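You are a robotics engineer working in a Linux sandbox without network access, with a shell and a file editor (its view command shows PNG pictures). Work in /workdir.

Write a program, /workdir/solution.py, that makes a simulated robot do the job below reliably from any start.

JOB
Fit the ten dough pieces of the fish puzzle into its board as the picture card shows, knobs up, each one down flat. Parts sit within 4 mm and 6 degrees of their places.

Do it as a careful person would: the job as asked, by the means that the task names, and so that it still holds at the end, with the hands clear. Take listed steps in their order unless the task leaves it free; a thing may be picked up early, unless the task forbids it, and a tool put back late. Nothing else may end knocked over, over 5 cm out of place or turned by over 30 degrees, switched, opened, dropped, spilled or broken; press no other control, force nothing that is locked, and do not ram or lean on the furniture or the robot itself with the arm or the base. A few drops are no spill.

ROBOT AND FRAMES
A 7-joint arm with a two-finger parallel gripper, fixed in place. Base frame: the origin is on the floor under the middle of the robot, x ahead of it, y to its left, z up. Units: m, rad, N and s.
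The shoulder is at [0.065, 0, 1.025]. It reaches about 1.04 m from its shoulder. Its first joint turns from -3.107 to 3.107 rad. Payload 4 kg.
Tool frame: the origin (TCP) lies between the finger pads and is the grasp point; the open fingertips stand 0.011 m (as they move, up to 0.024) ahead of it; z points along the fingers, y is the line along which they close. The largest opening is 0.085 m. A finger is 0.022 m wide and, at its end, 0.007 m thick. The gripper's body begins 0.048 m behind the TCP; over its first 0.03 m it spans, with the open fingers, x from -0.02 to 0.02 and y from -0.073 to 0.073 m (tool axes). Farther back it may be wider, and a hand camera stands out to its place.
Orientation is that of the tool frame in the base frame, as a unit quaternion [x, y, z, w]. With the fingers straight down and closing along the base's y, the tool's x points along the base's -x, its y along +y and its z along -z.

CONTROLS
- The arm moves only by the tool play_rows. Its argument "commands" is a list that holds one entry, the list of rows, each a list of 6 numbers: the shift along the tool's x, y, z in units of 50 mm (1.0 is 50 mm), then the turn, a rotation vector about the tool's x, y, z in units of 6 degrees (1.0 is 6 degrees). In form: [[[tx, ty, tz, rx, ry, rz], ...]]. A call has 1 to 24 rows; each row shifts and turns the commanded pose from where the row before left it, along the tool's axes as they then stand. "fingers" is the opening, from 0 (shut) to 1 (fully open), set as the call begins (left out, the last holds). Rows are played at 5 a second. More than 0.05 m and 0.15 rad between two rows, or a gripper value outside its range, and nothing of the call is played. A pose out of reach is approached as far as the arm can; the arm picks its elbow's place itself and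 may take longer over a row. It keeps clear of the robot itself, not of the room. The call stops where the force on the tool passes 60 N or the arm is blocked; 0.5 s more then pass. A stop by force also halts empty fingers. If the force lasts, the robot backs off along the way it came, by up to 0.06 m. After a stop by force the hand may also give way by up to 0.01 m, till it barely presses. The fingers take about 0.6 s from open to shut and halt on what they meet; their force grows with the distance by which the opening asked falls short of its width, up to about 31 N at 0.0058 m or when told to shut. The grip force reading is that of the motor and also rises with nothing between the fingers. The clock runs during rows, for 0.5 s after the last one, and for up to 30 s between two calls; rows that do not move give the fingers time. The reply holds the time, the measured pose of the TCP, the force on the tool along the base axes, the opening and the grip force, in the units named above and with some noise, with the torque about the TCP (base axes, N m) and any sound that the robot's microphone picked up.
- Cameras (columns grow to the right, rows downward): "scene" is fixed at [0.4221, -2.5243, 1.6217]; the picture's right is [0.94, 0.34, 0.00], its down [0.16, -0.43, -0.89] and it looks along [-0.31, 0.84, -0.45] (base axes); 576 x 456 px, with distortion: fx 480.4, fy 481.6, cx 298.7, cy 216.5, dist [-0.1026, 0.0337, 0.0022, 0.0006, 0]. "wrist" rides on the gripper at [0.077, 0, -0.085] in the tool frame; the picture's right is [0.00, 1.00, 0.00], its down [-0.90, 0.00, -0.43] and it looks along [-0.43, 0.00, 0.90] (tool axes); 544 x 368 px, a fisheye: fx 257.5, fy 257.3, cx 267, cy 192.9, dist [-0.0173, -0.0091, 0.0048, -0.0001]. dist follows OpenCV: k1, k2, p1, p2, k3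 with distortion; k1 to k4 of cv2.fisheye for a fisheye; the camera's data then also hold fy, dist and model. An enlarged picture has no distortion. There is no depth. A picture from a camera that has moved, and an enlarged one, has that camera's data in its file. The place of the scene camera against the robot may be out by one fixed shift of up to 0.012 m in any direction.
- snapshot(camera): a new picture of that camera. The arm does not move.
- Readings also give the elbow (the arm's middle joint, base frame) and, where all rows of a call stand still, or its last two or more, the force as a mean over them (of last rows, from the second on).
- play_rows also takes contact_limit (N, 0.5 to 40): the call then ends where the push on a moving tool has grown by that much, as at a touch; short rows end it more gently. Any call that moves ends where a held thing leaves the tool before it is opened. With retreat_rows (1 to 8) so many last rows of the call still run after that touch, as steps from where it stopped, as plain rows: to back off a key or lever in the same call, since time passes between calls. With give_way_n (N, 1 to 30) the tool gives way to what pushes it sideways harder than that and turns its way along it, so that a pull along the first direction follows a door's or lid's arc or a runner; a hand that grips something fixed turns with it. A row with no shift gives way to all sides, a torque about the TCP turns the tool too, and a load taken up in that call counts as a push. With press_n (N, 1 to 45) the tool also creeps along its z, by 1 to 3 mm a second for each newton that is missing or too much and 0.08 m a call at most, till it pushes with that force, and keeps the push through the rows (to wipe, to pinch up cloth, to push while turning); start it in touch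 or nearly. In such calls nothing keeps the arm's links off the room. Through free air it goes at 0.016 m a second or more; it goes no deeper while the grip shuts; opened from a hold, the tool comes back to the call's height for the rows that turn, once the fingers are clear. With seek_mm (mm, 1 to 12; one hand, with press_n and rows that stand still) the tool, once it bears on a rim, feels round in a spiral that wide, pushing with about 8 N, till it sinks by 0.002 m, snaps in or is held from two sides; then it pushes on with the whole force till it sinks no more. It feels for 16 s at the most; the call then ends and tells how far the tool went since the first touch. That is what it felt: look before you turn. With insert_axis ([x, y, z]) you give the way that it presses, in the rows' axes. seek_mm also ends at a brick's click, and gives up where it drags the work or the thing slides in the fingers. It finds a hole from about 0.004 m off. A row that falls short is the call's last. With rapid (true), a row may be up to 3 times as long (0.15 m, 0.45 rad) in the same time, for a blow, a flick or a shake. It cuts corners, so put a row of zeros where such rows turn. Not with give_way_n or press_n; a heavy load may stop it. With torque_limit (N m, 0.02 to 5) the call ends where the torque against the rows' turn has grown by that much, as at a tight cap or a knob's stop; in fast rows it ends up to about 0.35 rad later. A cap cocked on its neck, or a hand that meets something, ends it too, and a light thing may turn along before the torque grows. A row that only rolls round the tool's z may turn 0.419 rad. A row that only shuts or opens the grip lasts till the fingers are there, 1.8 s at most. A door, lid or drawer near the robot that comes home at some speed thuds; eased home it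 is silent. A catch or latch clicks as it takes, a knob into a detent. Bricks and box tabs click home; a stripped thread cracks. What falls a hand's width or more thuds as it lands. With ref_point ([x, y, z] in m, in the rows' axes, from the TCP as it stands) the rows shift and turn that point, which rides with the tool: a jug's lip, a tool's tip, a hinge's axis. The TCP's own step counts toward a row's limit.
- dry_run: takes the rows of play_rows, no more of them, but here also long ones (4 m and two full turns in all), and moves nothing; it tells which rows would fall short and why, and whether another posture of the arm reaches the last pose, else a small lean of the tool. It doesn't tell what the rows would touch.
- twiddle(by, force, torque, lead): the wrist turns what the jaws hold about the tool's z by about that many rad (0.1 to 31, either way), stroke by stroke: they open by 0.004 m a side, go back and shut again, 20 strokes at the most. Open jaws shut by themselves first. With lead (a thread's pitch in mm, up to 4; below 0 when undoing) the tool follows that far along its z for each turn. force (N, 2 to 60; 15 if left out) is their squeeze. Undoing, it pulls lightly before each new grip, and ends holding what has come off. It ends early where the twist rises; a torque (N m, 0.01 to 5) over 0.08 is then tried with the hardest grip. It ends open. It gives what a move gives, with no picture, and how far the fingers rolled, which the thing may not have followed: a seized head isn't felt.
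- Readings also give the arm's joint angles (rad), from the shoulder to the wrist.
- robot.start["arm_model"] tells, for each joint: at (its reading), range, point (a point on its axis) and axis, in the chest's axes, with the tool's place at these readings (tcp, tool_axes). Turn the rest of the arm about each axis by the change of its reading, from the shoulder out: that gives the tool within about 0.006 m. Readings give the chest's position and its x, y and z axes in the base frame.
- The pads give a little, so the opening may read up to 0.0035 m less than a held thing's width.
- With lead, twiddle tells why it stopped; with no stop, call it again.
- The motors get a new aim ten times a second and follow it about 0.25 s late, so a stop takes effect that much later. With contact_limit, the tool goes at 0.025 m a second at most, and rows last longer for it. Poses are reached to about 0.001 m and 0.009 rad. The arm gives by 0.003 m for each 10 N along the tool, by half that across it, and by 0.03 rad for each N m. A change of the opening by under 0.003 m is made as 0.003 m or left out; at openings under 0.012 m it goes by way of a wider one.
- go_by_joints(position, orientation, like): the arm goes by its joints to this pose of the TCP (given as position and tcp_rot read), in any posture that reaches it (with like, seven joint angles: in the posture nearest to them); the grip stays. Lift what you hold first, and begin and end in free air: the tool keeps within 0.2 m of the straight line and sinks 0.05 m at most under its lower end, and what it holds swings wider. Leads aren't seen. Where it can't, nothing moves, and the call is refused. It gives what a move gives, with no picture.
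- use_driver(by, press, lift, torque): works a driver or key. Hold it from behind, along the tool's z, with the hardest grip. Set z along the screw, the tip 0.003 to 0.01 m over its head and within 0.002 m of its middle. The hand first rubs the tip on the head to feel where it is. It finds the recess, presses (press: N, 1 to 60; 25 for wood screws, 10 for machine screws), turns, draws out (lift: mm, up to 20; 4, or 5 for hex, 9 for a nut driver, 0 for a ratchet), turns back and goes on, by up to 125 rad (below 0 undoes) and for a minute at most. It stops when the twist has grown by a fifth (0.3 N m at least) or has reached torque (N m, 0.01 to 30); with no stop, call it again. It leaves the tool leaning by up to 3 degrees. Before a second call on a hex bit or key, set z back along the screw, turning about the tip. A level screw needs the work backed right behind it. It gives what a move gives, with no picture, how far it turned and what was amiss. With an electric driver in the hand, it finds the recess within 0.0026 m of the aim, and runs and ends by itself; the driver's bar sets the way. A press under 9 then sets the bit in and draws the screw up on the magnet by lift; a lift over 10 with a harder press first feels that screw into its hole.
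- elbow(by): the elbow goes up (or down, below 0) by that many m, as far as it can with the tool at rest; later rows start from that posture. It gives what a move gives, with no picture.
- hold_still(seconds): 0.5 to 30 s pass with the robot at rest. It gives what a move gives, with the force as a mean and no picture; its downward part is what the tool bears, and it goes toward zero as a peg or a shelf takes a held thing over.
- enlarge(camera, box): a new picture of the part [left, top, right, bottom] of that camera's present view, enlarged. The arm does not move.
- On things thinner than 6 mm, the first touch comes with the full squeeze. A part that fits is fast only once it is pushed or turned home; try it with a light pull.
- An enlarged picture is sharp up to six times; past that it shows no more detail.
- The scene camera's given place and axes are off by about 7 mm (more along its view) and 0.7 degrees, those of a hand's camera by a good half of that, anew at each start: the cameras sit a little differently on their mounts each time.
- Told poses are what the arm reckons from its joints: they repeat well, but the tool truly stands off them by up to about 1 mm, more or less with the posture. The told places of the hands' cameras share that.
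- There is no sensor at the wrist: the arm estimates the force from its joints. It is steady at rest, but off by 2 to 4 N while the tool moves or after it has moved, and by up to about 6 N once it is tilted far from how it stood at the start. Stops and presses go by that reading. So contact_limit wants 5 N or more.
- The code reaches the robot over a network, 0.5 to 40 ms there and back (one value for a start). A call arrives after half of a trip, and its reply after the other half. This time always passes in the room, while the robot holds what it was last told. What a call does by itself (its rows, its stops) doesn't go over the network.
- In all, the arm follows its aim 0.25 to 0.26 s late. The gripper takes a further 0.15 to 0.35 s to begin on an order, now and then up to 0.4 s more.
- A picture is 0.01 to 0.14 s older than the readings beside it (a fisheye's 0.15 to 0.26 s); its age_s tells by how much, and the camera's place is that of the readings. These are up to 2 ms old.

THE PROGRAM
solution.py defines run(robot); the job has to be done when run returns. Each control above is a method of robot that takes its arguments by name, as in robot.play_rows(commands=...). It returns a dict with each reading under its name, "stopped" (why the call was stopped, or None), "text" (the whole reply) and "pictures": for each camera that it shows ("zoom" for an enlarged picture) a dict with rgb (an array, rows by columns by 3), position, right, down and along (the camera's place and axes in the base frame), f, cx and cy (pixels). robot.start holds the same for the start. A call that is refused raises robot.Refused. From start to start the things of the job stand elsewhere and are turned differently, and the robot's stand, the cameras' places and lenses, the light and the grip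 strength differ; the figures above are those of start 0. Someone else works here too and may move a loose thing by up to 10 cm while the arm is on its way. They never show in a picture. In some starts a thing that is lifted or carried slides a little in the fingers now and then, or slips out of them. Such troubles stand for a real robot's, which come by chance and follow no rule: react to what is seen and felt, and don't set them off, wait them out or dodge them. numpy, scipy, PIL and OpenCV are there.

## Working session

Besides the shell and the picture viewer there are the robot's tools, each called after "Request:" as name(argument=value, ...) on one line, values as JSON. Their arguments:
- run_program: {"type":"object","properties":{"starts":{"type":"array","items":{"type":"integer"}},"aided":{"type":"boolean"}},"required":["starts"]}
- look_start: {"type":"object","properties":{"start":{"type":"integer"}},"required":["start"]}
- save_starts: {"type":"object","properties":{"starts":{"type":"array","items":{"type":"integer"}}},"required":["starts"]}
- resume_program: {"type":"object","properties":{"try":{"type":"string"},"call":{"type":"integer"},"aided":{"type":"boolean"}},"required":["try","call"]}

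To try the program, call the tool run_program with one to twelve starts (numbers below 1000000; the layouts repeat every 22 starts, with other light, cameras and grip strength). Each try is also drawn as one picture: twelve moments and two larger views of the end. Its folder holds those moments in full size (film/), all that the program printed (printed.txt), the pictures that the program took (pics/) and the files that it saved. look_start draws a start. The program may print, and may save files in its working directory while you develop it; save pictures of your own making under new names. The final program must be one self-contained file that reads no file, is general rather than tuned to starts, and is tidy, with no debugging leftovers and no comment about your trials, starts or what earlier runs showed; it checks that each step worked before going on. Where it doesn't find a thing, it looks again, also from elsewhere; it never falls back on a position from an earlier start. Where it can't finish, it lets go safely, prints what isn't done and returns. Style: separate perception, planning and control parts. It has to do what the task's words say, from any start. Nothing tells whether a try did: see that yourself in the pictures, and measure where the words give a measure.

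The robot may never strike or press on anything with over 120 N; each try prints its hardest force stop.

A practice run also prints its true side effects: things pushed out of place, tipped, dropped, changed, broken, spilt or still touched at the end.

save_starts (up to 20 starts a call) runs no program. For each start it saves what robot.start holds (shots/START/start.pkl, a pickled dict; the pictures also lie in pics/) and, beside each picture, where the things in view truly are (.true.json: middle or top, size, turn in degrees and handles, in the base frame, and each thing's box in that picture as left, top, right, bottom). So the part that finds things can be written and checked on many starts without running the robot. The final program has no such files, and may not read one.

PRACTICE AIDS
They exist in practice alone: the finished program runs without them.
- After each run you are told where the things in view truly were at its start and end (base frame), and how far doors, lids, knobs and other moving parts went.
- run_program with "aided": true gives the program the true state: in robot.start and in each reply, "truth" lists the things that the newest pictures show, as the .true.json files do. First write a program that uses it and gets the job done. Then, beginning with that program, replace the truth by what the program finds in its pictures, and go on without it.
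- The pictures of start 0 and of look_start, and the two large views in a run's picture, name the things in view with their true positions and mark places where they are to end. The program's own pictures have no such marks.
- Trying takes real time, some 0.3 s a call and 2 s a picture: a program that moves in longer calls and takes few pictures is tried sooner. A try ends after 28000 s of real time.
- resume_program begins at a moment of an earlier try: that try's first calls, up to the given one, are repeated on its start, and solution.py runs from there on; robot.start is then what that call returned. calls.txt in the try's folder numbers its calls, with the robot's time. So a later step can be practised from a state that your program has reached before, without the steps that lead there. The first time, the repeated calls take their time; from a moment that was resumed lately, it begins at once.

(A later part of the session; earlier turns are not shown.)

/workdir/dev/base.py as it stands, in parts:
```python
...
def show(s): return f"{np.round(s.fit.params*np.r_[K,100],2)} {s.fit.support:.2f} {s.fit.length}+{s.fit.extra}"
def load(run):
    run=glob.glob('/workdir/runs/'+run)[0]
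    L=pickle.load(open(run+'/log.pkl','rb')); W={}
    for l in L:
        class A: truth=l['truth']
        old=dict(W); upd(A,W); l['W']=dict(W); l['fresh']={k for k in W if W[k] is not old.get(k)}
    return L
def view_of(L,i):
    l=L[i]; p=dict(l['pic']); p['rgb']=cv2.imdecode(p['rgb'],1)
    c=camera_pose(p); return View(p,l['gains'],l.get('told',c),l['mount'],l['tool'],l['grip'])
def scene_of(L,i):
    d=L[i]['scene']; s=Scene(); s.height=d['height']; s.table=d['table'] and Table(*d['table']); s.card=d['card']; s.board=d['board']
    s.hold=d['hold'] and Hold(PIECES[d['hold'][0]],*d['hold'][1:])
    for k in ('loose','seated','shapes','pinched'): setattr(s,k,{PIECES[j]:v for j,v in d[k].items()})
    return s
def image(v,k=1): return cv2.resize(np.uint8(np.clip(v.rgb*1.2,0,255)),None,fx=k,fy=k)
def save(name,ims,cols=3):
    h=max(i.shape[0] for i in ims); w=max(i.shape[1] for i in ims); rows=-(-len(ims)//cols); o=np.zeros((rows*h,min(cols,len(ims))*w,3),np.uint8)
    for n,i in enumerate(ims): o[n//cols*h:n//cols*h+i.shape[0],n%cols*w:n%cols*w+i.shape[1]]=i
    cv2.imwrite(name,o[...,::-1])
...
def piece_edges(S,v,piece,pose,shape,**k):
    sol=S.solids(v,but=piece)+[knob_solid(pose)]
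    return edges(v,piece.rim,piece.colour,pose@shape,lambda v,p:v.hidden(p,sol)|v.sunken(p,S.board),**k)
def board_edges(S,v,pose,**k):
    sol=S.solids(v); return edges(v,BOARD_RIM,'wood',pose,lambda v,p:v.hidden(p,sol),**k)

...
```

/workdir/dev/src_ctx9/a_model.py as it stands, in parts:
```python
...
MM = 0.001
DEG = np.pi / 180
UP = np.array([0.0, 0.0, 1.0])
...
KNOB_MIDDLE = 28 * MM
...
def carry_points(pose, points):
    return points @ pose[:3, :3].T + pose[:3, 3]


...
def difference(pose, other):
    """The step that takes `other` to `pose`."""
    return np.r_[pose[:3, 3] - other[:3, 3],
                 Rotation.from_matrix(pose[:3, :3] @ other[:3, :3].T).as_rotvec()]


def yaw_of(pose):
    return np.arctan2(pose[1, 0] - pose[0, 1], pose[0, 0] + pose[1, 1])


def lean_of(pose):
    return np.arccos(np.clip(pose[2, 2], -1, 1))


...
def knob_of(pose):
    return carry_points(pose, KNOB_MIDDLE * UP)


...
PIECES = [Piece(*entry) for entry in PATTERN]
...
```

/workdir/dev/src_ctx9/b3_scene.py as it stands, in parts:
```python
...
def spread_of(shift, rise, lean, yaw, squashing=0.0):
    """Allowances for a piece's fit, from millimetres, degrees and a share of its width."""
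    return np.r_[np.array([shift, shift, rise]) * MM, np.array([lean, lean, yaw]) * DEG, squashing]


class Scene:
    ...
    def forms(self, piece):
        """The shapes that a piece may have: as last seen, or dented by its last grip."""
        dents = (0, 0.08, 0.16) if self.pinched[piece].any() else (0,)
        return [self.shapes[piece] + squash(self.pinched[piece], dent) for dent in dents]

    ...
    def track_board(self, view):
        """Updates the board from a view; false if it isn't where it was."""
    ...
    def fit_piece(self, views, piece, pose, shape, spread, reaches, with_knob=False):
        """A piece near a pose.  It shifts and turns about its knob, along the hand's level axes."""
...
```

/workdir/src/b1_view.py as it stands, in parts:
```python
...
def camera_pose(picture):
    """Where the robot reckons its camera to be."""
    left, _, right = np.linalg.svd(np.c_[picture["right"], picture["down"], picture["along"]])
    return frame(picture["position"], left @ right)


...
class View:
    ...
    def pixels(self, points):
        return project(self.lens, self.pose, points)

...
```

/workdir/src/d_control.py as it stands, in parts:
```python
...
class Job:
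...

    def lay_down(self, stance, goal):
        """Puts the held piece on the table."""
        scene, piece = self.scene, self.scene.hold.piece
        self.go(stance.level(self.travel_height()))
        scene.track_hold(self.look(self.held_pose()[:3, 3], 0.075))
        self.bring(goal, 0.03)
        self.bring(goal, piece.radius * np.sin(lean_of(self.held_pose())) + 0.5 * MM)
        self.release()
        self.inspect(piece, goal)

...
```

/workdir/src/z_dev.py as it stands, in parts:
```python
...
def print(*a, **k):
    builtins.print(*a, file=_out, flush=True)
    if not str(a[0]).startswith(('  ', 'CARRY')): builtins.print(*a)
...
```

```bash
cd /workdir; sed -n 585,604p runs/070_start34/out.txt | cut -c1-170; cat > /tmp/v.py <<'EOF'
exec(open('/workdir/dev/base.py').read())
L=load('070_start34'); ims=[]
for i in (93,94,100,101,102,103):
    v=view_of(L,i); S=scene_of(L,i); im=image(v); ims.append(im)
    t=L[i]['W'].get((8,'t')); print(i,L[i]['tag'],t['centre'],t['yaw'],t['tilt'],t['foot_top_z'],t['size'], np.round(S.board[:3,3],4), L[i]['W']['board'][:3,3])
save('/tmp/v.png',ims,3)
EOF
python /tmp/v.py
```

```text
   held [-0.35 -0.01 -0.    0.    0.   -0.1   0.28] 0.93 55+0
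   board [ 0.18 -0.57  0.45  0.01 -0.03  0.  ] 0.82 93
   align [ 0.19  0.5  -0.53  0.11  0.   -0.13] seat [-0.07 -0.17 -0.07] slide 1.5 3.1
   settle [ 0.18  0.5  -0.  ]
   settle [-0.22 -0.5   0.  ]
   settle [-0.22 -0.6   0.  ]
   settle [ 0.08  0.9  -0.  ]
  pic 101 seat call 705 t 752.9
   held [ 0.01  0.05 -0.    0.   -0.   -0.02  0.17] 0.49 23+0
   slid [-0.14  0.02 -0.3   0.21 -0.3  -0.22  0.14] 0.51 23+0
   half down None 3.5 [-0.3, 0.3, 0.9]
   settle [1.22 0.54 0.  ]
   settle [0.81 0.27 0.  ]
   settle [0.71 0.17 0.  ]
   settle [ 0.24 -0.01  0.  ]
   floor [ 0.24 -0.01  2.48  0.22 -0.32 -0.15] [ 0.11 -0.01 -0.21] [-2.73 -0.34 17.77]
   travel 1 [ 0.6 -0.7  0.1 -0.1 -0.3 -0.2] [0.489, 0.998, -0.26, 0.998, 0.265, 0.958, -0.105]
  pic 102 inspect call 720 t 765.6
   board [ 2.07 -0.65 -1.32  0.04  0.07  0.03] 0.64 92
   confirm blue top fin [ 2.77 -2.21  0.   -0.   -0.    0.4  -1.69] 0.98 122+0 [-0.22  0.28  2.11 -0.63 -0.19 -0.15  1.18] 1.00 124+40
93 align [0.686, 0.432, 0.767] -44.0 2 [0.749, 0.785] [0.066, 0.042, 0.034] [0.63 0.39 0.73] [0.63 0.39 0.73]
94 seat [0.686, 0.432, 0.757] -44.0 3 [0.739, 0.775] [0.066, 0.042, 0.034] [0.63 0.39 0.73] [0.63 0.39 0.73]
100 align [0.686, 0.432, 0.765] -45.0 1 [0.748, 0.782] [0.066, 0.042, 0.034] [0.63 0.39 0.73] [0.63 0.39 0.73]
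101 seat [0.686, 0.432, 0.756] -45.0 0 [0.738, 0.773] [0.066, 0.042, 0.034] [0.63 0.39 0.73] [0.63 0.39 0.73]
102 inspect [0.686, 0.432, 0.755] -44.0 0 [0.738, 0.772] [0.066, 0.042, 0.034] [0.63 0.39 0.73] [0.63 0.39 0.73]
103 pick [0.686, 0.432, 0.755] -44.0 0 [0.738, 0.772] [0.066, 0.042, 0.034] [0.63 0.39 0.73] [0.63 0.39 0.73]
```

View /tmp/v.png

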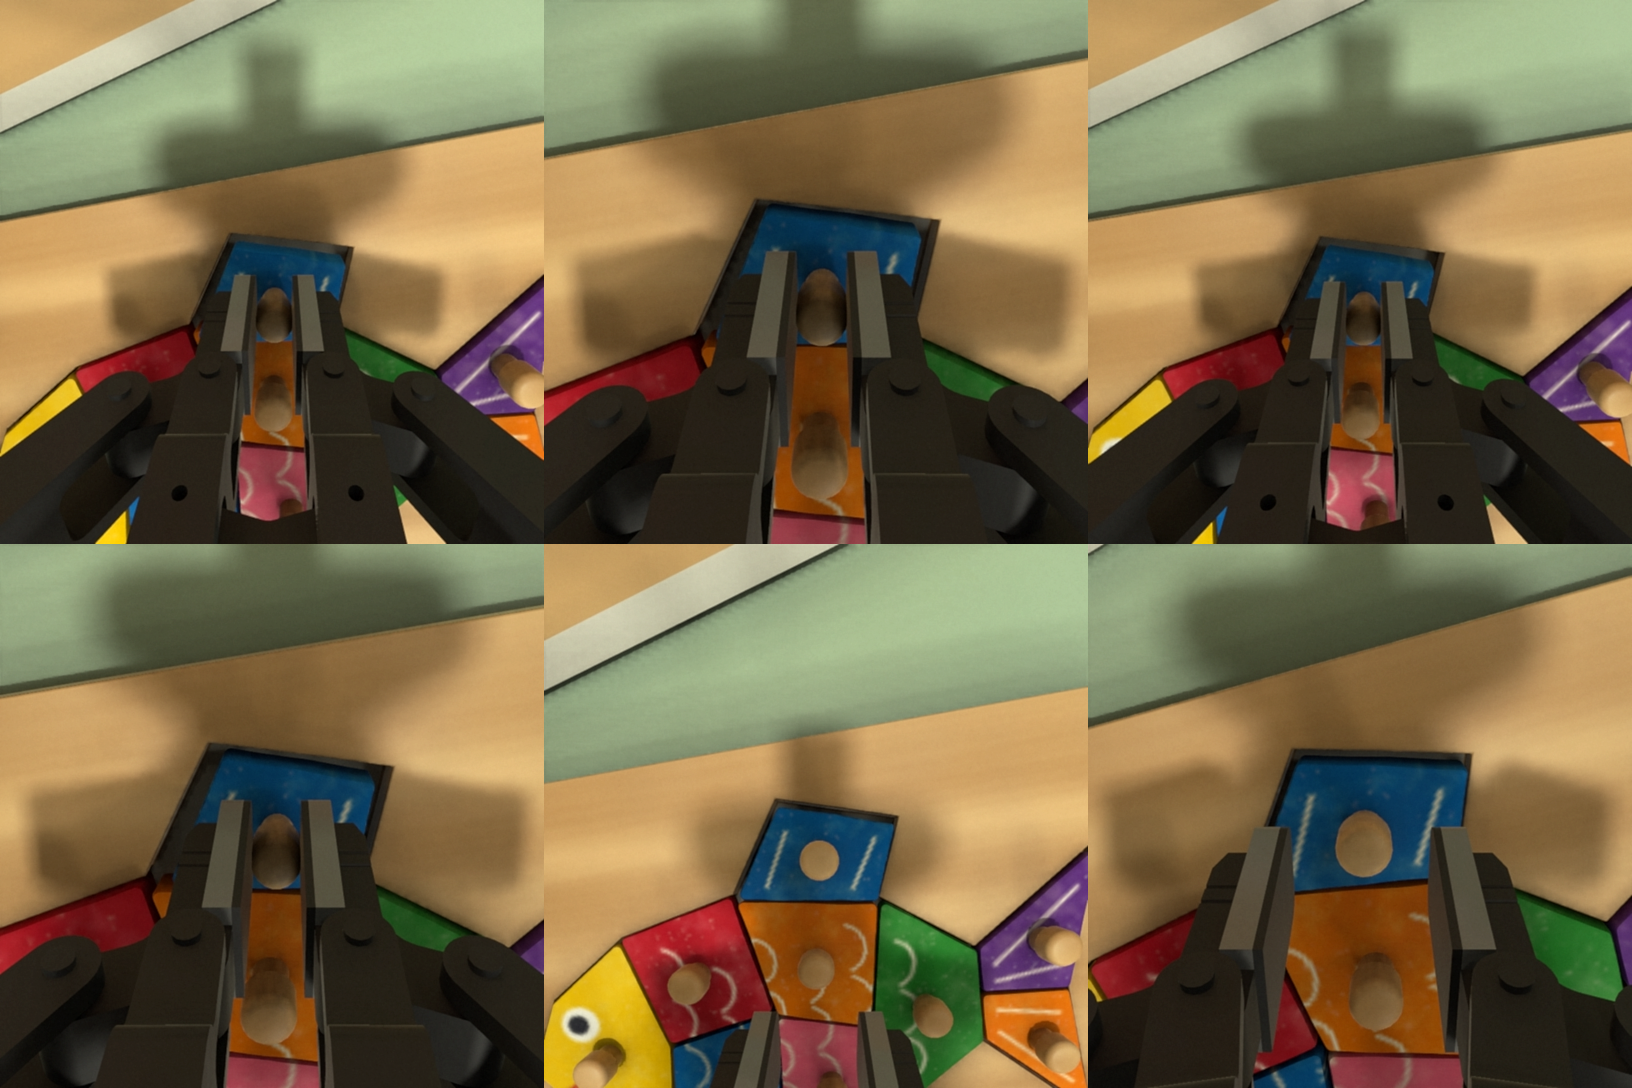

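```bash
cd /workdir; cat > /tmp/d2.py <<'EOF'
exec(open('/workdir/dev/base.py').read())
np.set_printoptions(precision=1)
for run in sys.argv[1:]:
  L=load(run); print(run, 'height', L[-1]['scene']['height'], np.round(difference(L[-1]['mount'],np.eye(4))*K,2).tolist())
  for i,l in enumerate(L[:-1]):
    S=scene_of(L,i+1); p=dict(l['pic'])
    if l['tag'] in ('seat',) and S.hold:
        k=PIECES.index(S.hold.piece); t=l['W'].get((k,'t')); held=l['tool']@S.hold.pose
        c=carry_points(held,np.r_[(PIECES[k].outline.min(0)+PIECES[k].outline.max(0))/2,0.017])
        print(i,l['tag'],k,'held-true',(c-t['centre'])*1e3,'board-true',(S.board[:3,3]-l['W']['board'][:3,3])*1e3,'knob',carry_points(S.hold.pose,KNOB_MIDDLE*UP)*1e3,'cam-told',(camera_pose(p)-l['told'])[:3,3]*1e3, k in l['fresh'])
EOF
python /tmp/d2.py 070_start34 070_start41; grep mount runs/070_start34/out.txt runs/063_start34/out.txt
```

```text
070_start34 height 0.7299157510098441 [1.59, -1.93, -5.46, -0.06, 0.02, -0.01]
71 seat 0 held-true [-0.1  0.6  6. ] board-true [-0.5  0.  -0.1] knob [-4.4 -0.2 17.2] cam-told [-0.1  0.4  0.1] True
94 seat 8 held-true [-0.1  2.   2. ] board-true [-0.8  0.  -0.7] knob [-2.1 -0.5 17. ] cam-told [0.4 0.6 0.3] True
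070_start41 height 0.7298836792006573 [1.42, -0.61, 1.48, -0.12, 0.01, -0.27]
73 seat 4 held-true [-1.5  1.8 -0.1] board-true [-0.6  1.1 -0.1] knob [-5.5 -0.1 16.6] cam-told [-0.5  0.1 -0.2] True
76 seat 4 held-true [-1.6  2.3 -0.4] board-true [-0.4  0.8 -0.1] knob [-6.  -0.1 16. ] cam-told [-0.7  0.4 -0.1] True
79 seat 4 held-true [-1.4  1.6  0.4] board-true [-0.8  0.8  0.2] knob [-5.8 -0.1 15.4] cam-told [-0.4  0.1 -0. ] True
runs/070_start34/out.txt:   mount [ 1.59 -1.93 -5.46 -0.06  0.02 -0.01] [0.626 0.392 0.73 ] 0.46
runs/063_start34/out.txt:   mount [ 1.71 -1.58 -5.91 -0.07  0.03 -0.07] [0.627 0.392 0.73 ] 0.47
```

```bash
cd /workdir; sed -i 's/S=scene_of(L,i+1)/S=scene_of(L,i)/' /tmp/d2.py; python /tmp/d2.py 070_start34 070_start41 070_start35 070_start38 | cut -c1-150; grep -h "   floor" runs/070_start34/out.txt
```

```text
070_start34 height 0.7299157510098441 [1.59, -1.93, -5.46, -0.06, 0.02, -0.01]
24 seat 4 held-true [ 0.6  0.  -0.1] board-true [-0.7  0.  -0.4] knob [-2.9  0.1 16.5] cam-told [ 0.5  0.4 -0. ] True
30 seat 7 held-true [-1.2 -2.3 -0.5] board-true [-0.4 -0.2  0.1] knob [-3.6  0.5 16.1] cam-told [ 0.7  0.4 -0.2] True
36 seat 5 held-true [-0.2 -0.8 -0.2] board-true [-0.5 -0.1 -0.2] knob [-2.   0.8 15.8] cam-told [ 0.5  0.5 -0. ] True
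42 seat 6 held-true [1.6 1.  0.5] board-true [-0.7 -0.2  0.1] knob [-3.7 -0.3 16.5] cam-told [-0.   0.4 -0.1] True
53 seat 2 held-true [-98.2 337.6  13.1] board-true [-0.6  0.  -0.3] knob [-1.6 -0.4 15.4] cam-told [ 0.2  0.3 -0.1] False
59 seat 3 held-true [ 0.  -0.2 -0.5] board-true [-0.4 -0.4 -0.1] knob [-4.7 -0.1 16.9] cam-told [ 0.6  0.3 -0. ] True
65 seat 1 held-true [ 0.3 -0.6 -0.9] board-true [-0.4 -0.3 -0.3] knob [-3.5  0.  16.8] cam-told [ 0.6  0.3 -0. ] True
71 seat 0 held-true [-0.4  0.3  6. ] board-true [-0.5  0.  -0.1] knob [-4.5 -0.6 17.2] cam-told [-0.1  0.4  0.1] True
78 seat 0 held-true [-0.1  0.6  0.2] board-true [-0.  -0.3 -0.2] knob [-2.8 -0.1 16.6] cam-told [ 0.8  0.4 -0.3] True
84 seat 9 held-true [ 0.   0.6 -0.4] board-true [-0.4  0.  -0.1] knob [-3.9  0.1 16.6] cam-told [0.5 0.2 0.1] True
94 seat 8 held-true [-0.1  2.   2. ] board-true [-0.8  0.  -0.7] knob [-2.1 -0.5 17. ] cam-told [0.4 0.6 0.3] True
101 seat 8 held-true [0.1 1.1 4. ] board-true [-0.5 -1.  -0.2] knob [-2.7 -0.3 17.8] cam-told [ 0.4  0.5 -0.1] True
070_start41 height 0.7298836792006573 [1.42, -0.61, 1.48, -0.12, 0.01, -0.27]
31 seat 5 held-true [-1.3  1.5  0. ] board-true [-0.6  1.2 -0.1] knob [-3.2 -0.1 15.9] cam-told [-0.1 -0.1 -0.2] True
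37 seat 0 held-true [-0.4  1.3  0. ] board-true [-0.6  0.7 -0.3] knob [-2.7 -0.1 15.9] cam-told [-0.5 -0.  -0.1] True
43 seat 6 held-true [0.8 1.7 0.2] board-true [-0.8  1.5  0.3] knob [-2.6 -0.6 16.7] cam-told [-0.3 -0.3 -0.3] True
49 seat 8 held-true [-1.2  2.5 -0.2] board-true [-1.1  1.2 -0.5] knob [-3.4 -1.  16.5] cam-told [-0.5 -0.  -0.1] True
55 seat 7 held-true [-2.   0.1 -0.5] board-true [-0.6  1.4  0.1] knob [-3.5 -0.8 16.7] cam-told [-0.5 -0.4 -0.1] True
61 seat 2 held-true [100.4 202.2  13.7] board-true [-0.7  0.8 -0.2] knob [-1.4  0.1 16. ] cam-told [-0.9  0.5 -0.2] True
67 seat 9 held-true [-1.1  1.7 -0.6] board-true [-0.6  1.  -0.1] knob [-2.9 -0.  17. ] cam-told [-0.3  0.5 -0.5] True
73 seat 4 held-true [-0.6  0.8  0.6] board-true [-0.6  1.1 -0.1] knob [-3.4 -0.  16.2] cam-told [-0.5  0.1 -0.2] True
76 seat 4 held-true [-0.5  1.2  0. ] board-true [-0.4  0.8 -0.1] knob [-3.8 -0.1 16. ] cam-told [-0.7  0.4 -0.1] True
79 seat 4 held-true [-0.5  0.6  0.8] board-true [-0.8  0.8  0.2] knob [-3.7 -0.1 15.3] cam-told [-0.4  0.1 -0. ] True
86 seat 4 held-true [-0.4  0.9 -0.4] board-true [-0.3  0.6 -0. ] knob [ 0.1  0.  15.1] cam-told [-0.6  0.1  0. ] True
92 seat 1 held-true [-0.7  1.5 -0.1] board-true [-1.   0.9  0.1] knob [-1.2 -0.1 16.2] cam-told [-0.4 -0.7  0. ] True
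98 seat 3 held-true [-0.6  0.5 -0.9] board-true [-0.6  0.8 -0.1] knob [ 2.4 -0.1 16.4] cam-told [-0.5 -0.3 -0.2] True
121 seat 5 held-true [-0.7  1.4 -0.3] board-true [-0.5  1.1  0.2] knob [-2.9 -0.2 16.6] cam-told [-0.4  0.4 -0.1] True
070_start35 height 0.7300018172791828 [0.54, -3.87, -2.81, 0.02, 0.2, 0.3]
23 seat 8 held-true [-0.3  2.   2. ] board-true [ 0.3 -0.1  0.1] knob [-4.4 -0.4 21.4] cam-told [ 1.1 -0.2  0.1] True
29 seat 2 held-true [ 39.8 257.7  13.5] board-true [0.1 0.1 0.2] knob [-3.1  0.2 16.2] cam-told [0.5 0.6 0.3] True
35 seat 7 held-true [-1.2 -0.9  0.2] board-true [ 0.1 -0.   0.4] knob [-3.8 -0.3 16.4] cam-told [ 1.2 -0.9  0.3] True
45 seat 9 held-true [-0.9  0.3  3.1] board-true [0.1 0.6 0.1] knob [-5.1 -0.4 18.6] cam-told [0.4 1.  0.3] True
54 seat 9 held-true [-0.   1.5  0.2] board-true [ 0.   0.4 -0.4] knob [-1.   0.1 15.8] cam-told [ 1.1 -0.8  0.1] True
60 seat 5 held-true [0.2 0.2 0.1] board-true [ 0.  -0.2  0.2] knob [-3.2  0.2 16.2] cam-told [ 0.9 -0.7 -0. ] True
66 seat 3 held-true [ 0.2  0.7 -0.2] board-true [0.2 0.  0.3] knob [-3.8  0.1 17. ] cam-told [ 0.9 -0.9 -0.2] True
72 seat 1 held-true [ 0.3  1.4 -0.6] board-true [0.5 0.2 0.2] knob [-3.2 -0.2 16.1] cam-told [ 0.8  0.5 -0. ] True
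78 seat 4 held-true [-1.9  1.4 -0.9] board-true [ 0.4 -0.1  0.2] knob [-2.2 -0.  15.4] cam-told [0.5 0.8 0.3] True
86 seat 4 held-true [-0.7  0.1 -1. ] board-true [ 0.2  0.  -0.3] knob [-2.   0.7 15.6] cam-told [ 1.3 -0.6  0. ] True
89 seat 4 held-true [-0.4 -0.5 -1.1] board-true [ 0.1  0.1 -0.2] knob [-4.1  1.  16.7] cam-told [ 1.1 -0.7 -0.2] True
99 seat 6 held-true [1.  1.1 0.1] board-true [ 0.2  0.2 -0. ] knob [-3.1 -0.2 16.7] cam-told [0.7 0.4 0.2] True
110 seat 0 held-true [-0.1 -0.1 -0.3] board-true [0.7 0.2 0.1] knob [-2.9  0.2 16.9] cam-told [ 0.7 -1.   0.2] True
070_start38 height 0.7298650932159602 [-1.31, 1.55, -2.02, 0.22, 0.29, 0.01]
32 seat 8 held-true [-0.8  0.8 -0.6] board-true [-0.  -0.7  0.2] knob [-3.4  0.3 16.8] cam-told [-0.3  0.5  0.1] True
38 seat 5 held-true [-0.7  0.4 -0.6] board-true [-0.3 -0.3 -0.2] knob [-1.8  0.2 15.6] cam-told [-0.  -0.2  0.1] True
44 seat 2 held-true [-12.3 249.6  13.3] board-true [-0.2 -0.4 -0.2] knob [-1.5  0.1 15.9] cam-told [-0.6  0.5 -0. ] True
50 seat 0 held-true [-0.2 -0.   0.1] board-true [-0.1  0.2 -0. ] knob [-3.2  0.3 16. ] cam-told [ 0.2 -0.2 -0.1] True
64 seat 9 held-true [-0.5  0.8  0.3] board-true [-0.5  0.1  0.1] knob [ 0.3  0.2 14.6] cam-told [-0.5  0.4 -0.2] True
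70 seat 4 held-true [-0.9 -1.4 -0.7] board-true [-0.2 -0.3 -0.1] knob [-1.6  0.8 15.6] cam-told [-0.7  0.1  0.2] True
76 seat 6 held-true [ 0.7 -0.7 -0.3] board-true [-0.2 -0.2 -0.4] knob [-4.5 -1.2 16.6] cam-told [ 0.2 -0.5 -0.4] True
82 seat 3 held-true [-0.7 -0.3  0.2] board-true [-0.1 -0.4 -0.2] knob [-1.3 -0.  15.6] cam-told [-0.4 -0.2 -0.2] True
88 seat 7 held-true [-1.7 -1.5 -0.6] board-true [-0.6 -0.1 -0.3] knob [ 1.4 -0.1 16. ] cam-told [-0.5  0.2 -0.1] True
94 seat 1 held-true [-0.7 -1.  -0.4] board-true [ 0.5 -0.6 -0.6] knob [-2.5  0.5 16.3] cam-told [-0.5  0.7 -0.2] True
   floor [ 0.26  0.66  0.32  0.54 -0.    0.1 ] [-0.27  0.64  0.18] [-2.95  0.08 16.48]
   floor [ 0.02  0.06  0.09 -0.28  0.05  0.25] [-0.05  0.21  0.39] [-3.68  0.43 16.09]
   floor [-0.18 -0.21  0.27 -0.17  0.05  0.06] [-0.13 -0.34 -0.08] [-2.09  0.69 15.81]
   floor [ 0.3   0.    0.15  0.1  -0.03  0.07] [ 0.42  0.55 -0.06] [-3.71 -0.22 16.51]
   floor [-0.28 -0.12  0.3   1.13  0.39  0.25] [-0.34 -0.25  0.54] [-2.38 -0.42 16.53]
   floor [ 0.    0.5  -0.28  0.52 -0.18 -0.08] [-0.29  0.17 -0.09] [-5.03 -0.12 17.01]
   floor [-0.09 -0.15  0.06 -1.84  1.16  0.24] [ 0.23 -0.1   0.52] [-3.63 -0.01 16.82]
   floor [ 0.41  0.14  0.21 -0.09 -0.22 -0.21] [0.07 0.26 0.29] [-2.82 -0.15 16.55]
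   floor [-0.12 -0.31  0.49  0.17  0.05  0.05] [ 0.3  -0.67  0.07] [-3.97  0.05 16.58]
   floor [ 0.24 -0.01  2.48  0.22 -0.32 -0.15] [ 0.11 -0.01 -0.21] [-2.73 -0.34 17.77]
```

```bash
cd /workdir; cat > /tmp/v.py <<'EOF'
exec(open('/workdir/dev/base.py').read())
L=load('070_start34'); ims=[]
v=view_of(L,102); S=scene_of(L,102); b0=S.board; ims.append(board_edges(S,v,b0,k=1.5,reach=4))
S.track_board(v); ims.append(board_edges(S,v,S.board,k=1.5))
P=PIECES[8]
v=view_of(L,103); S=scene_of(L,103); print(S.loose[P][:3,3]*1e3, difference(np.linalg.inv(S.board)@S.loose[P],P.place)*K, np.diag(S.shapes[P]))
ims.append(piece_edges(S,v,P,S.loose[P],S.shapes[P],k=1.5,reach=7))
for sh in S.forms(P):
    s=S.fit_piece([v],P,S.loose[P],sh,spread_of(3,0,0,4.5),(7.5,4,2,1)); print(show(s))
s=S.fit_piece([v],P,S.loose[P],S.shapes[P],spread_of(3,0,0,4.5),(7.5,4,2,1))
ims.append(piece_edges(S,v,P,s.pose,s.shape,k=1.5))
save('/tmp/v.png',ims,2)
for i in (102,104,105,106):
    v=view_of(L,i); S=scene_of(L,i); print(i,'board-true',(S.board[:3,3]-L[i]['W']['board'][:3,3])*1e3, yaw_of(S.board)/DEG)
EOF
python /tmp/v.py
```

```text
   board [ 2.07 -0.65 -1.32  0.04  0.07  0.03] 0.64 92
[684.94 430.72 736.18] [-2.72 -2.57 -0.01 -0.   -0.    0.34] [1. 1. 1. 1.]
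[ 0.39  0.34 -0.   -0.   -0.    0.4   0.  ] 0.60 50+0
[ 0.57 -1.28 -0.   -0.   -0.    0.38 -0.  ] 0.57 49+0
[ 0.77 -3.04 -0.   -0.   -0.    0.39  0.  ] 0.64 56+0
102 board-true [-0.46 -0.99 -0.22] -44.196905260509304
104 board-true [ 1.61 -1.64 -1.54] -44.17027420987415
105 board-true [ 1.61 -1.64 -1.54] -44.17027420987415
106 board-true [ 1.69 -1.73 -1.61] -44.18743529353864
```

View /tmp/v.png

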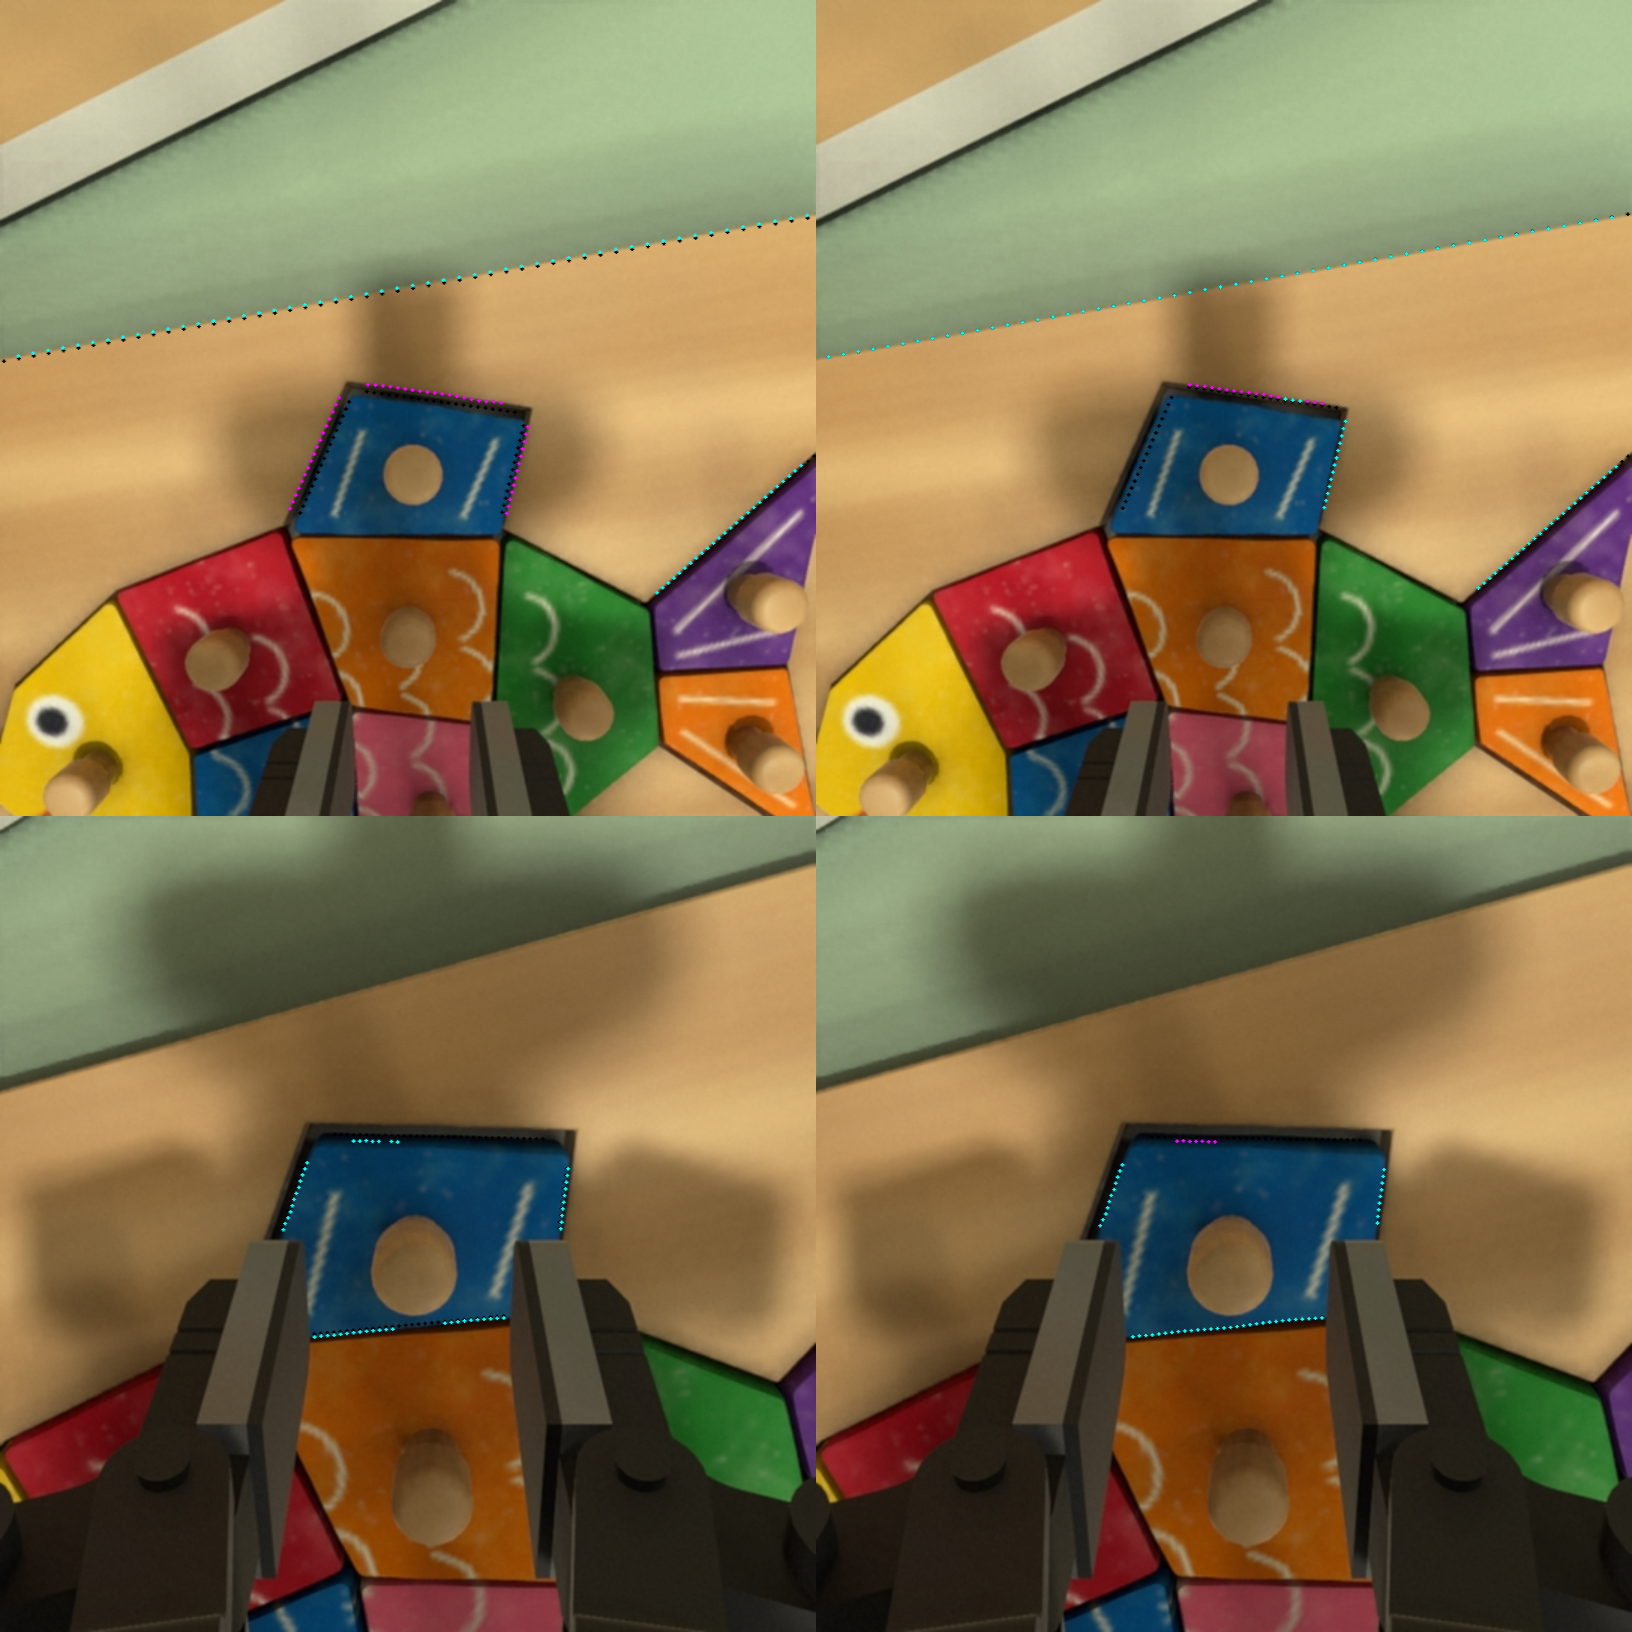

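```bash
cd /workdir; cat > /tmp/v.py <<'EOF'
exec(open('/workdir/dev/base.py').read())
L=load('070_start34'); ims=[]
P=PIECES[8]
for i in (98,99,100):
    v=view_of(L,i); S=scene_of(L,i+1); S.board=scene_of(L,i).board
    t=L[i]['W'][8,'t']; held=v.tool@S.hold.pose
    c=carry_points(held,np.r_[(P.outline.min(0)+P.outline.max(0))/2,0.017]); print(i,(c-t['centre'])*1e3,t['foot_top_z'],t['tilt'],np.round(np.diag(S.hold.shape),3).tolist(), L[i]['grip'], L[i]['gf'])
    im=piece_edges(S,v,P,held,S.hold.shape,k=2.5); q=v.pixels(knob_of(held))*2.5; q=np.int32(q)
    ims.append(im[max(q[1]-280,0):q[1]+260,max(q[0]-270,0):q[0]+270])
save('/tmp/v.png',ims,3)
EOF
python /tmp/v.py
```

```text
98 [ 0.01  0.94 -0.09] [0.73, 0.764] 0 [0.844, 0.995, 1.0, 1.0] 0.0115 3.8
99 [-0.09  1.21  4.39] [0.78, 0.815] 0 [0.839, 0.995, 1.0, 1.0] 0.0115 3.4
100 [0.19 1.87 4.52] [0.748, 0.782] 1 [0.836, 0.995, 1.0, 1.0] 0.0115 3.1
```

View /tmp/v.png

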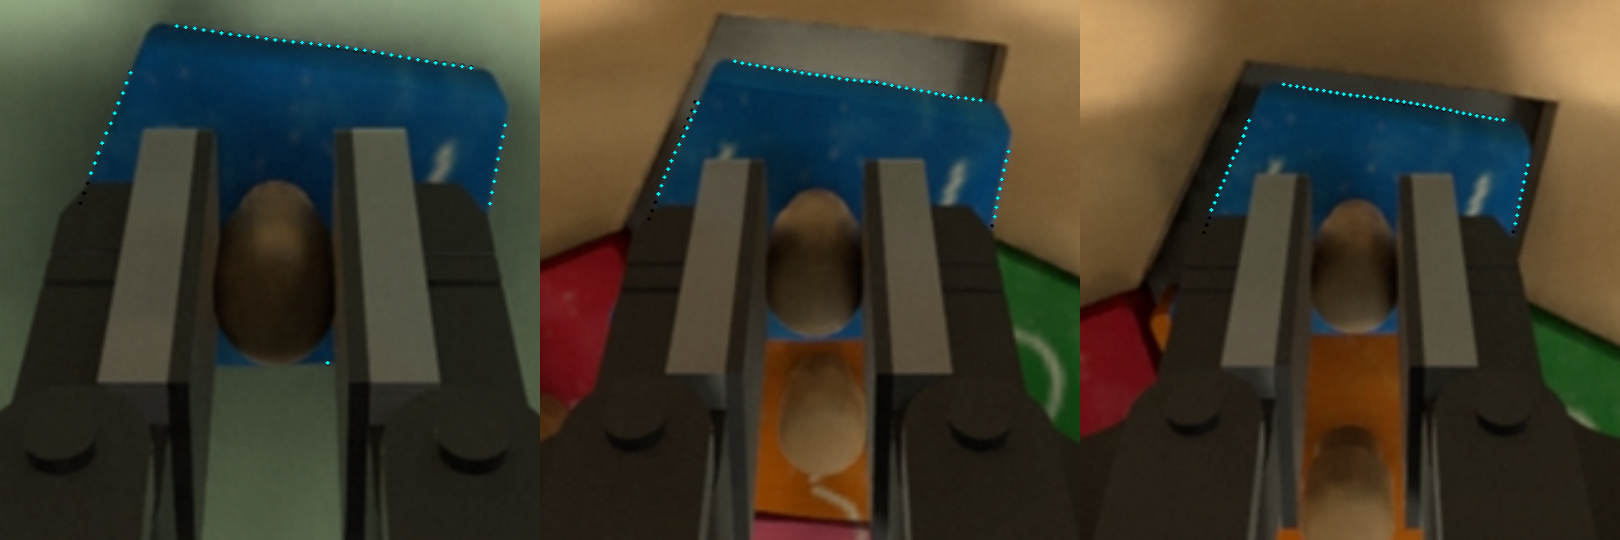

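```bash
cd /workdir; cat > /tmp/d3.py <<'EOF'
exec(open('/workdir/dev/base.py').read())
np.set_printoptions(precision=1)
sliding = np.r_[np.array([3, 0.4, 3]) * MM, np.array([3, 10, 4]) * DEG, 0.02]
rows=[]
for run in sys.argv[1:]:
  L=load(run)
  for i,l in enumerate(L[:-1]):
    S=scene_of(L,i)
    if l['tag'] in ('align','lay_down') and S.hold:
        P=S.hold.piece; k=PIECES.index(P); t=l['W'].get((k,'t')); v=view_of(L,i); held=v.tool@S.hold.pose
        mid=np.r_[(P.outline.min(0)+P.outline.max(0))/2,0.017]
        def err(pose): return (carry_points(pose,mid)-t['centre'])[2]*1e3
        if abs(err(held))>10: continue
        a=S.fit_piece([v],P,held,S.hold.shape,sliding,(10,6,3,2,1))
        b=S.fit_piece([v],P,a.pose,a.shape,sliding,(4,3,2,1),with_knob=True)
        rows.append((err(held),err(a.pose),err(b.pose),b.fit.extra, lean_of(held)/DEG, lean_of(a.pose)/DEG, lean_of(b.pose)/DEG, t['tilt']))
        if abs(err(held))>1.5 or abs(err(b.pose))>1.5: print(run,i,k,np.array(rows[-1]))
rows=np.array(rows); ok=abs(rows[:,0])<1.5
print(len(rows), 'still', rows[ok].mean(0), rows[ok].std(0)); print('extra', np.percentile(rows[:,3],[10,25,50,75]))
EOF
python /tmp/d3.py 070_start34 070_start35 070_start38 070_start41
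```

```text
070_start34 28 7 [-0.2 -1.7 -2.1  0.   0.4  1.2  1.2  1. ]
070_start34 29 7 [-0.7 -1.9 -2.1  0.   0.3  1.1  1.3  1. ]
070_start34 69 0 [ 7.5  2.9  1.2 10.   0.1  3.8  0.8  1. ]
070_start34 70 0 [7.  3.7 1.6 9.  0.1 5.2 0.5 1. ]
070_start34 72 0 [ 2.4  0.9  0.1 10.   0.3  3.3  0.8  0. ]
070_start34 92 8 [3.2 2.6 2.6 8.  0.3 0.5 0.4 1. ]
070_start34 93 8 [ 2.6  2.5  2.9 11.   0.2  0.6  1.3  2. ]
070_start34 99 8 [ 5.3  4.4  3.5 10.   0.   1.5  2.1  0. ]
070_start34 100 8 [4.5 4.1 3.5 9.  0.1 0.2 2.2 1. ]
070_start35 21 8 [ 6.2  1.7 -0.2 11.   0.2  3.2  0.8  1. ]
070_start35 22 8 [ 1.9  1.7  0.9 11.   0.5  1.4  2.7  2. ]
070_start35 43 9 [5.3 2.9 1.6 7.  0.2 4.7 1.  1. ]
070_start35 44 9 [2.2 2.3 0.8 7.  0.2 0.9 3.5 5. ]
070_start35 46 9 [3.  2.7 0.5 7.  4.9 3.5 2.7 3. ]
070_start35 47 9 [2.9 2.6 0.3 9.  0.2 1.2 7.4 8. ]
070_start35 48 9 [3.  2.7 0.5 7.  0.4 2.  7.9 8. ]
070_start35 64 3 [0.2 1.4 1.5 9.  0.4 0.5 1.1 0. ]
070_start35 77 4 [1.7 1.8 2.3 9.  0.5 1.3 0.6 1. ]
070_start35 79 4 [ 1.9  2.1  1.8 11.  14.6 15.7 16.8 17. ]
070_start35 87 4 [-1.8 -1.5 -0.8  4.   3.6  3.6  4.4  5. ]
070_start35 88 4 [-2.  -2.2 -1.6  4.   2.   2.6  3.   2. ]
070_start35 103 0 [-0.1  1.4  2.3 10.   0.2  2.1  1.   0. ]
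070_start38 30 8 [ 0.1 -1.5 -1.7 11.   0.1  1.2  1.   1. ]
070_start38 74 6 [0.2 1.5 2.2 6.  0.2 2.  1.  1. ]
070_start41 65 9 [0.  1.4 1.9 9.  0.3 0.6 1.  1. ]
070_start41 66 9 [-0.5  1.1  1.6  9.   0.2  0.9  1.2  1. ]
070_start41 77 4 [0.4 1.5 2.  4.  3.  0.7 1.2 2. ]
070_start41 78 4 [1.5 1.5 1.8 4.  0.6 0.4 0.7 3. ]
070_start41 96 3 [-0.4 -1.1 -1.8  3.   0.5  0.8  2.   0. ]
100 still [-0.1  0.   0.2  7.5  0.3  1.   1.   0.5] [0.4 0.8 0.9 3.4 0.5 0.7 0.7 0.7]
extra [ 3.  6.  9. 10.]
```

```bash
cd /workdir; grep -v "travel\|settle\|neighbour" runs/070_start38/out.txt | awk '/CARRY red belly/{p=1} /CARRY [^r]/{p=0} p' | cut -c1-190 | head -48; echo; grep -v "travel\|neighbour" runs/070_start41/out.txt | awk '/CARRY pink/{p=1} /CARRY [^p]/{p=0} p' | grep "align\|slid\|half\|floor\|CARRY\|pinched" | grep -v pic | cut -c1-170 | head -40
```

```text
CARRY red belly fin 1.6 0 False t 277.7
  pic 52 pick call 288 t 292.6
   loose [-0.44 -1.58  0.   -0.   -0.   -0.09  0.  ] 0.97 95+0 [1. 1. 1. 1.]
   STOP 0.0208 1.5 [-0.3, 0.2, -2.0] [0.1062, 0.4245, 0.772]
   steady 0.0112 0.2
The red belly fin: the grip is too weak.
  pic 53 inspect call 302 t 310.0
   confirm red belly fin [ 0.38  0.11 -0.    0.    0.    0.19 21.13] 0.96 108+0 [-0.09  0.07  0.64 -0.18 -0.17 -0.09  0.68] 0.95 106+40
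CARRY red belly fin 1.6 0 False t 310.0
  pic 54 pick call 311 t 318.3
   loose [-0.18 -0.16  0.    0.    0.    0.3  -0.  ] 0.98 97+0 [0.9  0.89 1.   1.  ]
   STOP 0.0112 0.1 [0.2, 0.1, -1.0] [0.1066, 0.4247, 0.7725]
   steady 0.0116 0.2
The red belly fin: the grip is too weak.
  pic 55 inspect call 327 t 339.0
   confirm red belly fin [ 0.04 -0.18 -0.    0.    0.    0.01 13.55] 0.99 111+0 [ 0.03  0.07 -0.12 -0.25  0.13  0.02  0.09] 0.99 111+40
CARRY red belly fin 1.6 0 False t 339.0
  pic 56 pick call 336 t 348.0
   loose [ 0.1   0.17 -0.   -0.    0.    0.4   0.  ] 0.98 92+0 [0.82 0.82 1.   1.  ]
   pinch 10.14 0.01 31.9
   STOP 0.01 0.9 [-0.3, -1.0, -2.2] [0.1068, 0.4245, 0.7723]
   steady 0.01 0.8
The red belly fin: the grip is too weak.
  pic 57 inspect call 351 t 365.2
   confirm red belly fin [-0.27 -0.14 -0.    0.    0.    0.39  7.29] 0.98 110+0 [ 0.05  0.09 -0.19 -0.29  0.17 -0.01 -0.02] 0.99 111+40
CARRY red belly fin 1.6 0 False t 365.2
  pic 58 pick call 360 t 374.1
   loose [-0.11  0.35  0.    0.    0.    0.42 -0.  ] 0.98 87+0 [0.78 0.79 1.   1.  ]
   STOP 0.0112 2.1 [0.3, 0.0, -0.7] [0.1069, 0.4239, 0.7718]
   steady 0.0096 1.2
The red belly fin: the grip is too weak.
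  pic 59 inspect call 375 t 392.5
   confirm red belly fin [-0.14 -0.19 -0.    0.    0.    0.4   3.1 ] 0.97 109+0 [-0.01  0.14  0.03 -0.49 -0.02 -0.03  0.07] 0.99 111+40
CARRY red belly fin 1.6 0 False t 392.5
  pic 60 pick call 390 t 409.5
   loose [-0.37  0.24 -0.   -0.   -0.    0.33 -0.  ] 1.00 92+0 [0.77 0.78 1.   1.  ]
   pinch 9.27 0.01 4.2
   steady 0.0096 2.6
  pic 61 pick call 395 t 416.1
   pinched [ 0.08  0.23  0.    0.    0.01 -0.09 -4.17] 1.00 56+0
  pic 62 align call 401 t 423.9
   held [ 0.01  0.01 -0.    0.    0.   -0.01 -0.09] 1.00 56+0
   board [-0.48 -0.02 -0.28 -0.04 -0.04 -0.07] 0.99 126
   align [ 1.06 -0.22 33.14  0.2   0.01  0.06] seat [-0.   -0.02 -0.  ] slide 0.7 2.4
  pic 63 align call 410 t 430.8
   held [ 0.    0.01 -0.    0.    0.    0.01 -0.1 ] 1.00 56+0
   board [0.09 0.24 0.27 0.05 0.01 0.  ] 0.96 101
   align [-0.34  0.04 -0.59  0.16 -0.    0.07] seat [-0.   -0.02 -0.  ] slide 0.5 2.5

CARRY pink lower middle 1.4 16 False t 451.7
   pinched [ 0.28 -0.42 -0.   -0.   -0.    0.27 -0.45] 0.85 66+0
   slid [-0.03  0.03  0.37  0.45  0.43  0.26 -0.24] 0.76 59+0
   align [-0.15 -0.61 33.69 -0.88 -0.28 -0.42] seat [-0.23  0.3   0.24] slide 0.2 3.5
   align [-0.3  -0.37  0.32 -0.52  0.72  0.04] seat [-0.17  0.32  0.27] slide 0.5 3.7
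   slid [ 1.99 -0.03 -0.87 -0.2   2.93 -0.66 -0.66] 0.63 48+0
   half down 0.0026584524131621026 3.1 [-1.8, 0.0, -1.6]
   slid [-1.5   0.02  0.99  0.1  -1.59  0.6   0.73] 0.83 65+0
   align [ 0.77 -0.4   7.96 -1.43 -0.27 -0.03] seat [-0.75  0.45  0.25] slide 1.0 3.2
   align [-0.01  0.27 -0.05 -0.56  0.26 -0.08] seat [-0.77  0.45  0.25] slide 1.1 3.6
   slid [ 2.07 -0.01 -0.57  0.19  2.73 -0.18 -0.92] 0.62 47+0
   half down 0.0021033308091812225 3.3 [0.3, 0.0, -0.7]
   slid [-1.99  0.04  1.25 -0.05 -2.55  0.38  1.02] 0.86 66+0
   align [ 0.34 -0.53  8.3  -0.78  0.25  0.13] seat [-1.36  0.63  0.24] slide 1.2 3.2
   align [ 0.08  0.05  0.05 -0.41  0.56  0.09] seat [-1.33  0.63  0.25] slide 1.6 3.6
   slid [ 1.99 -0.04 -0.58 -0.16  3.11 -0.26 -0.84] 0.64 49+0
   half down 0.0022882945690317256 4.2 [0.4, 1.2, -0.1]
CARRY pink lower middle 1.1 0 False t 508.2
   pinched [-0.13  0.   -0.   -0.08 -0.01 -0.37 -2.07] 0.92 89+0
   align [-0.64 -0.46 32.49  0.09  0.43 -0.84] seat [-0.45  0.41  0.24] slide 0.9 2.6
   align [ 0.08  0.35  0.19  0.13 -0.07  0.  ] seat [-0.49  0.4   0.24] slide 0.6 2.7
   slid [ 0.04 -0.03 -0.39 -0.27 -0.98 -0.11  0.24] 0.82 73+0
   half down 0.0009500252515157474 2.9 [0.3, 1.0, -2.4]
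   floor [-0.43  0.49  0.31  0.21  0.25 -0.12] [-1.13  0.47  0.12] [ 0.05  0.   15.51]
```

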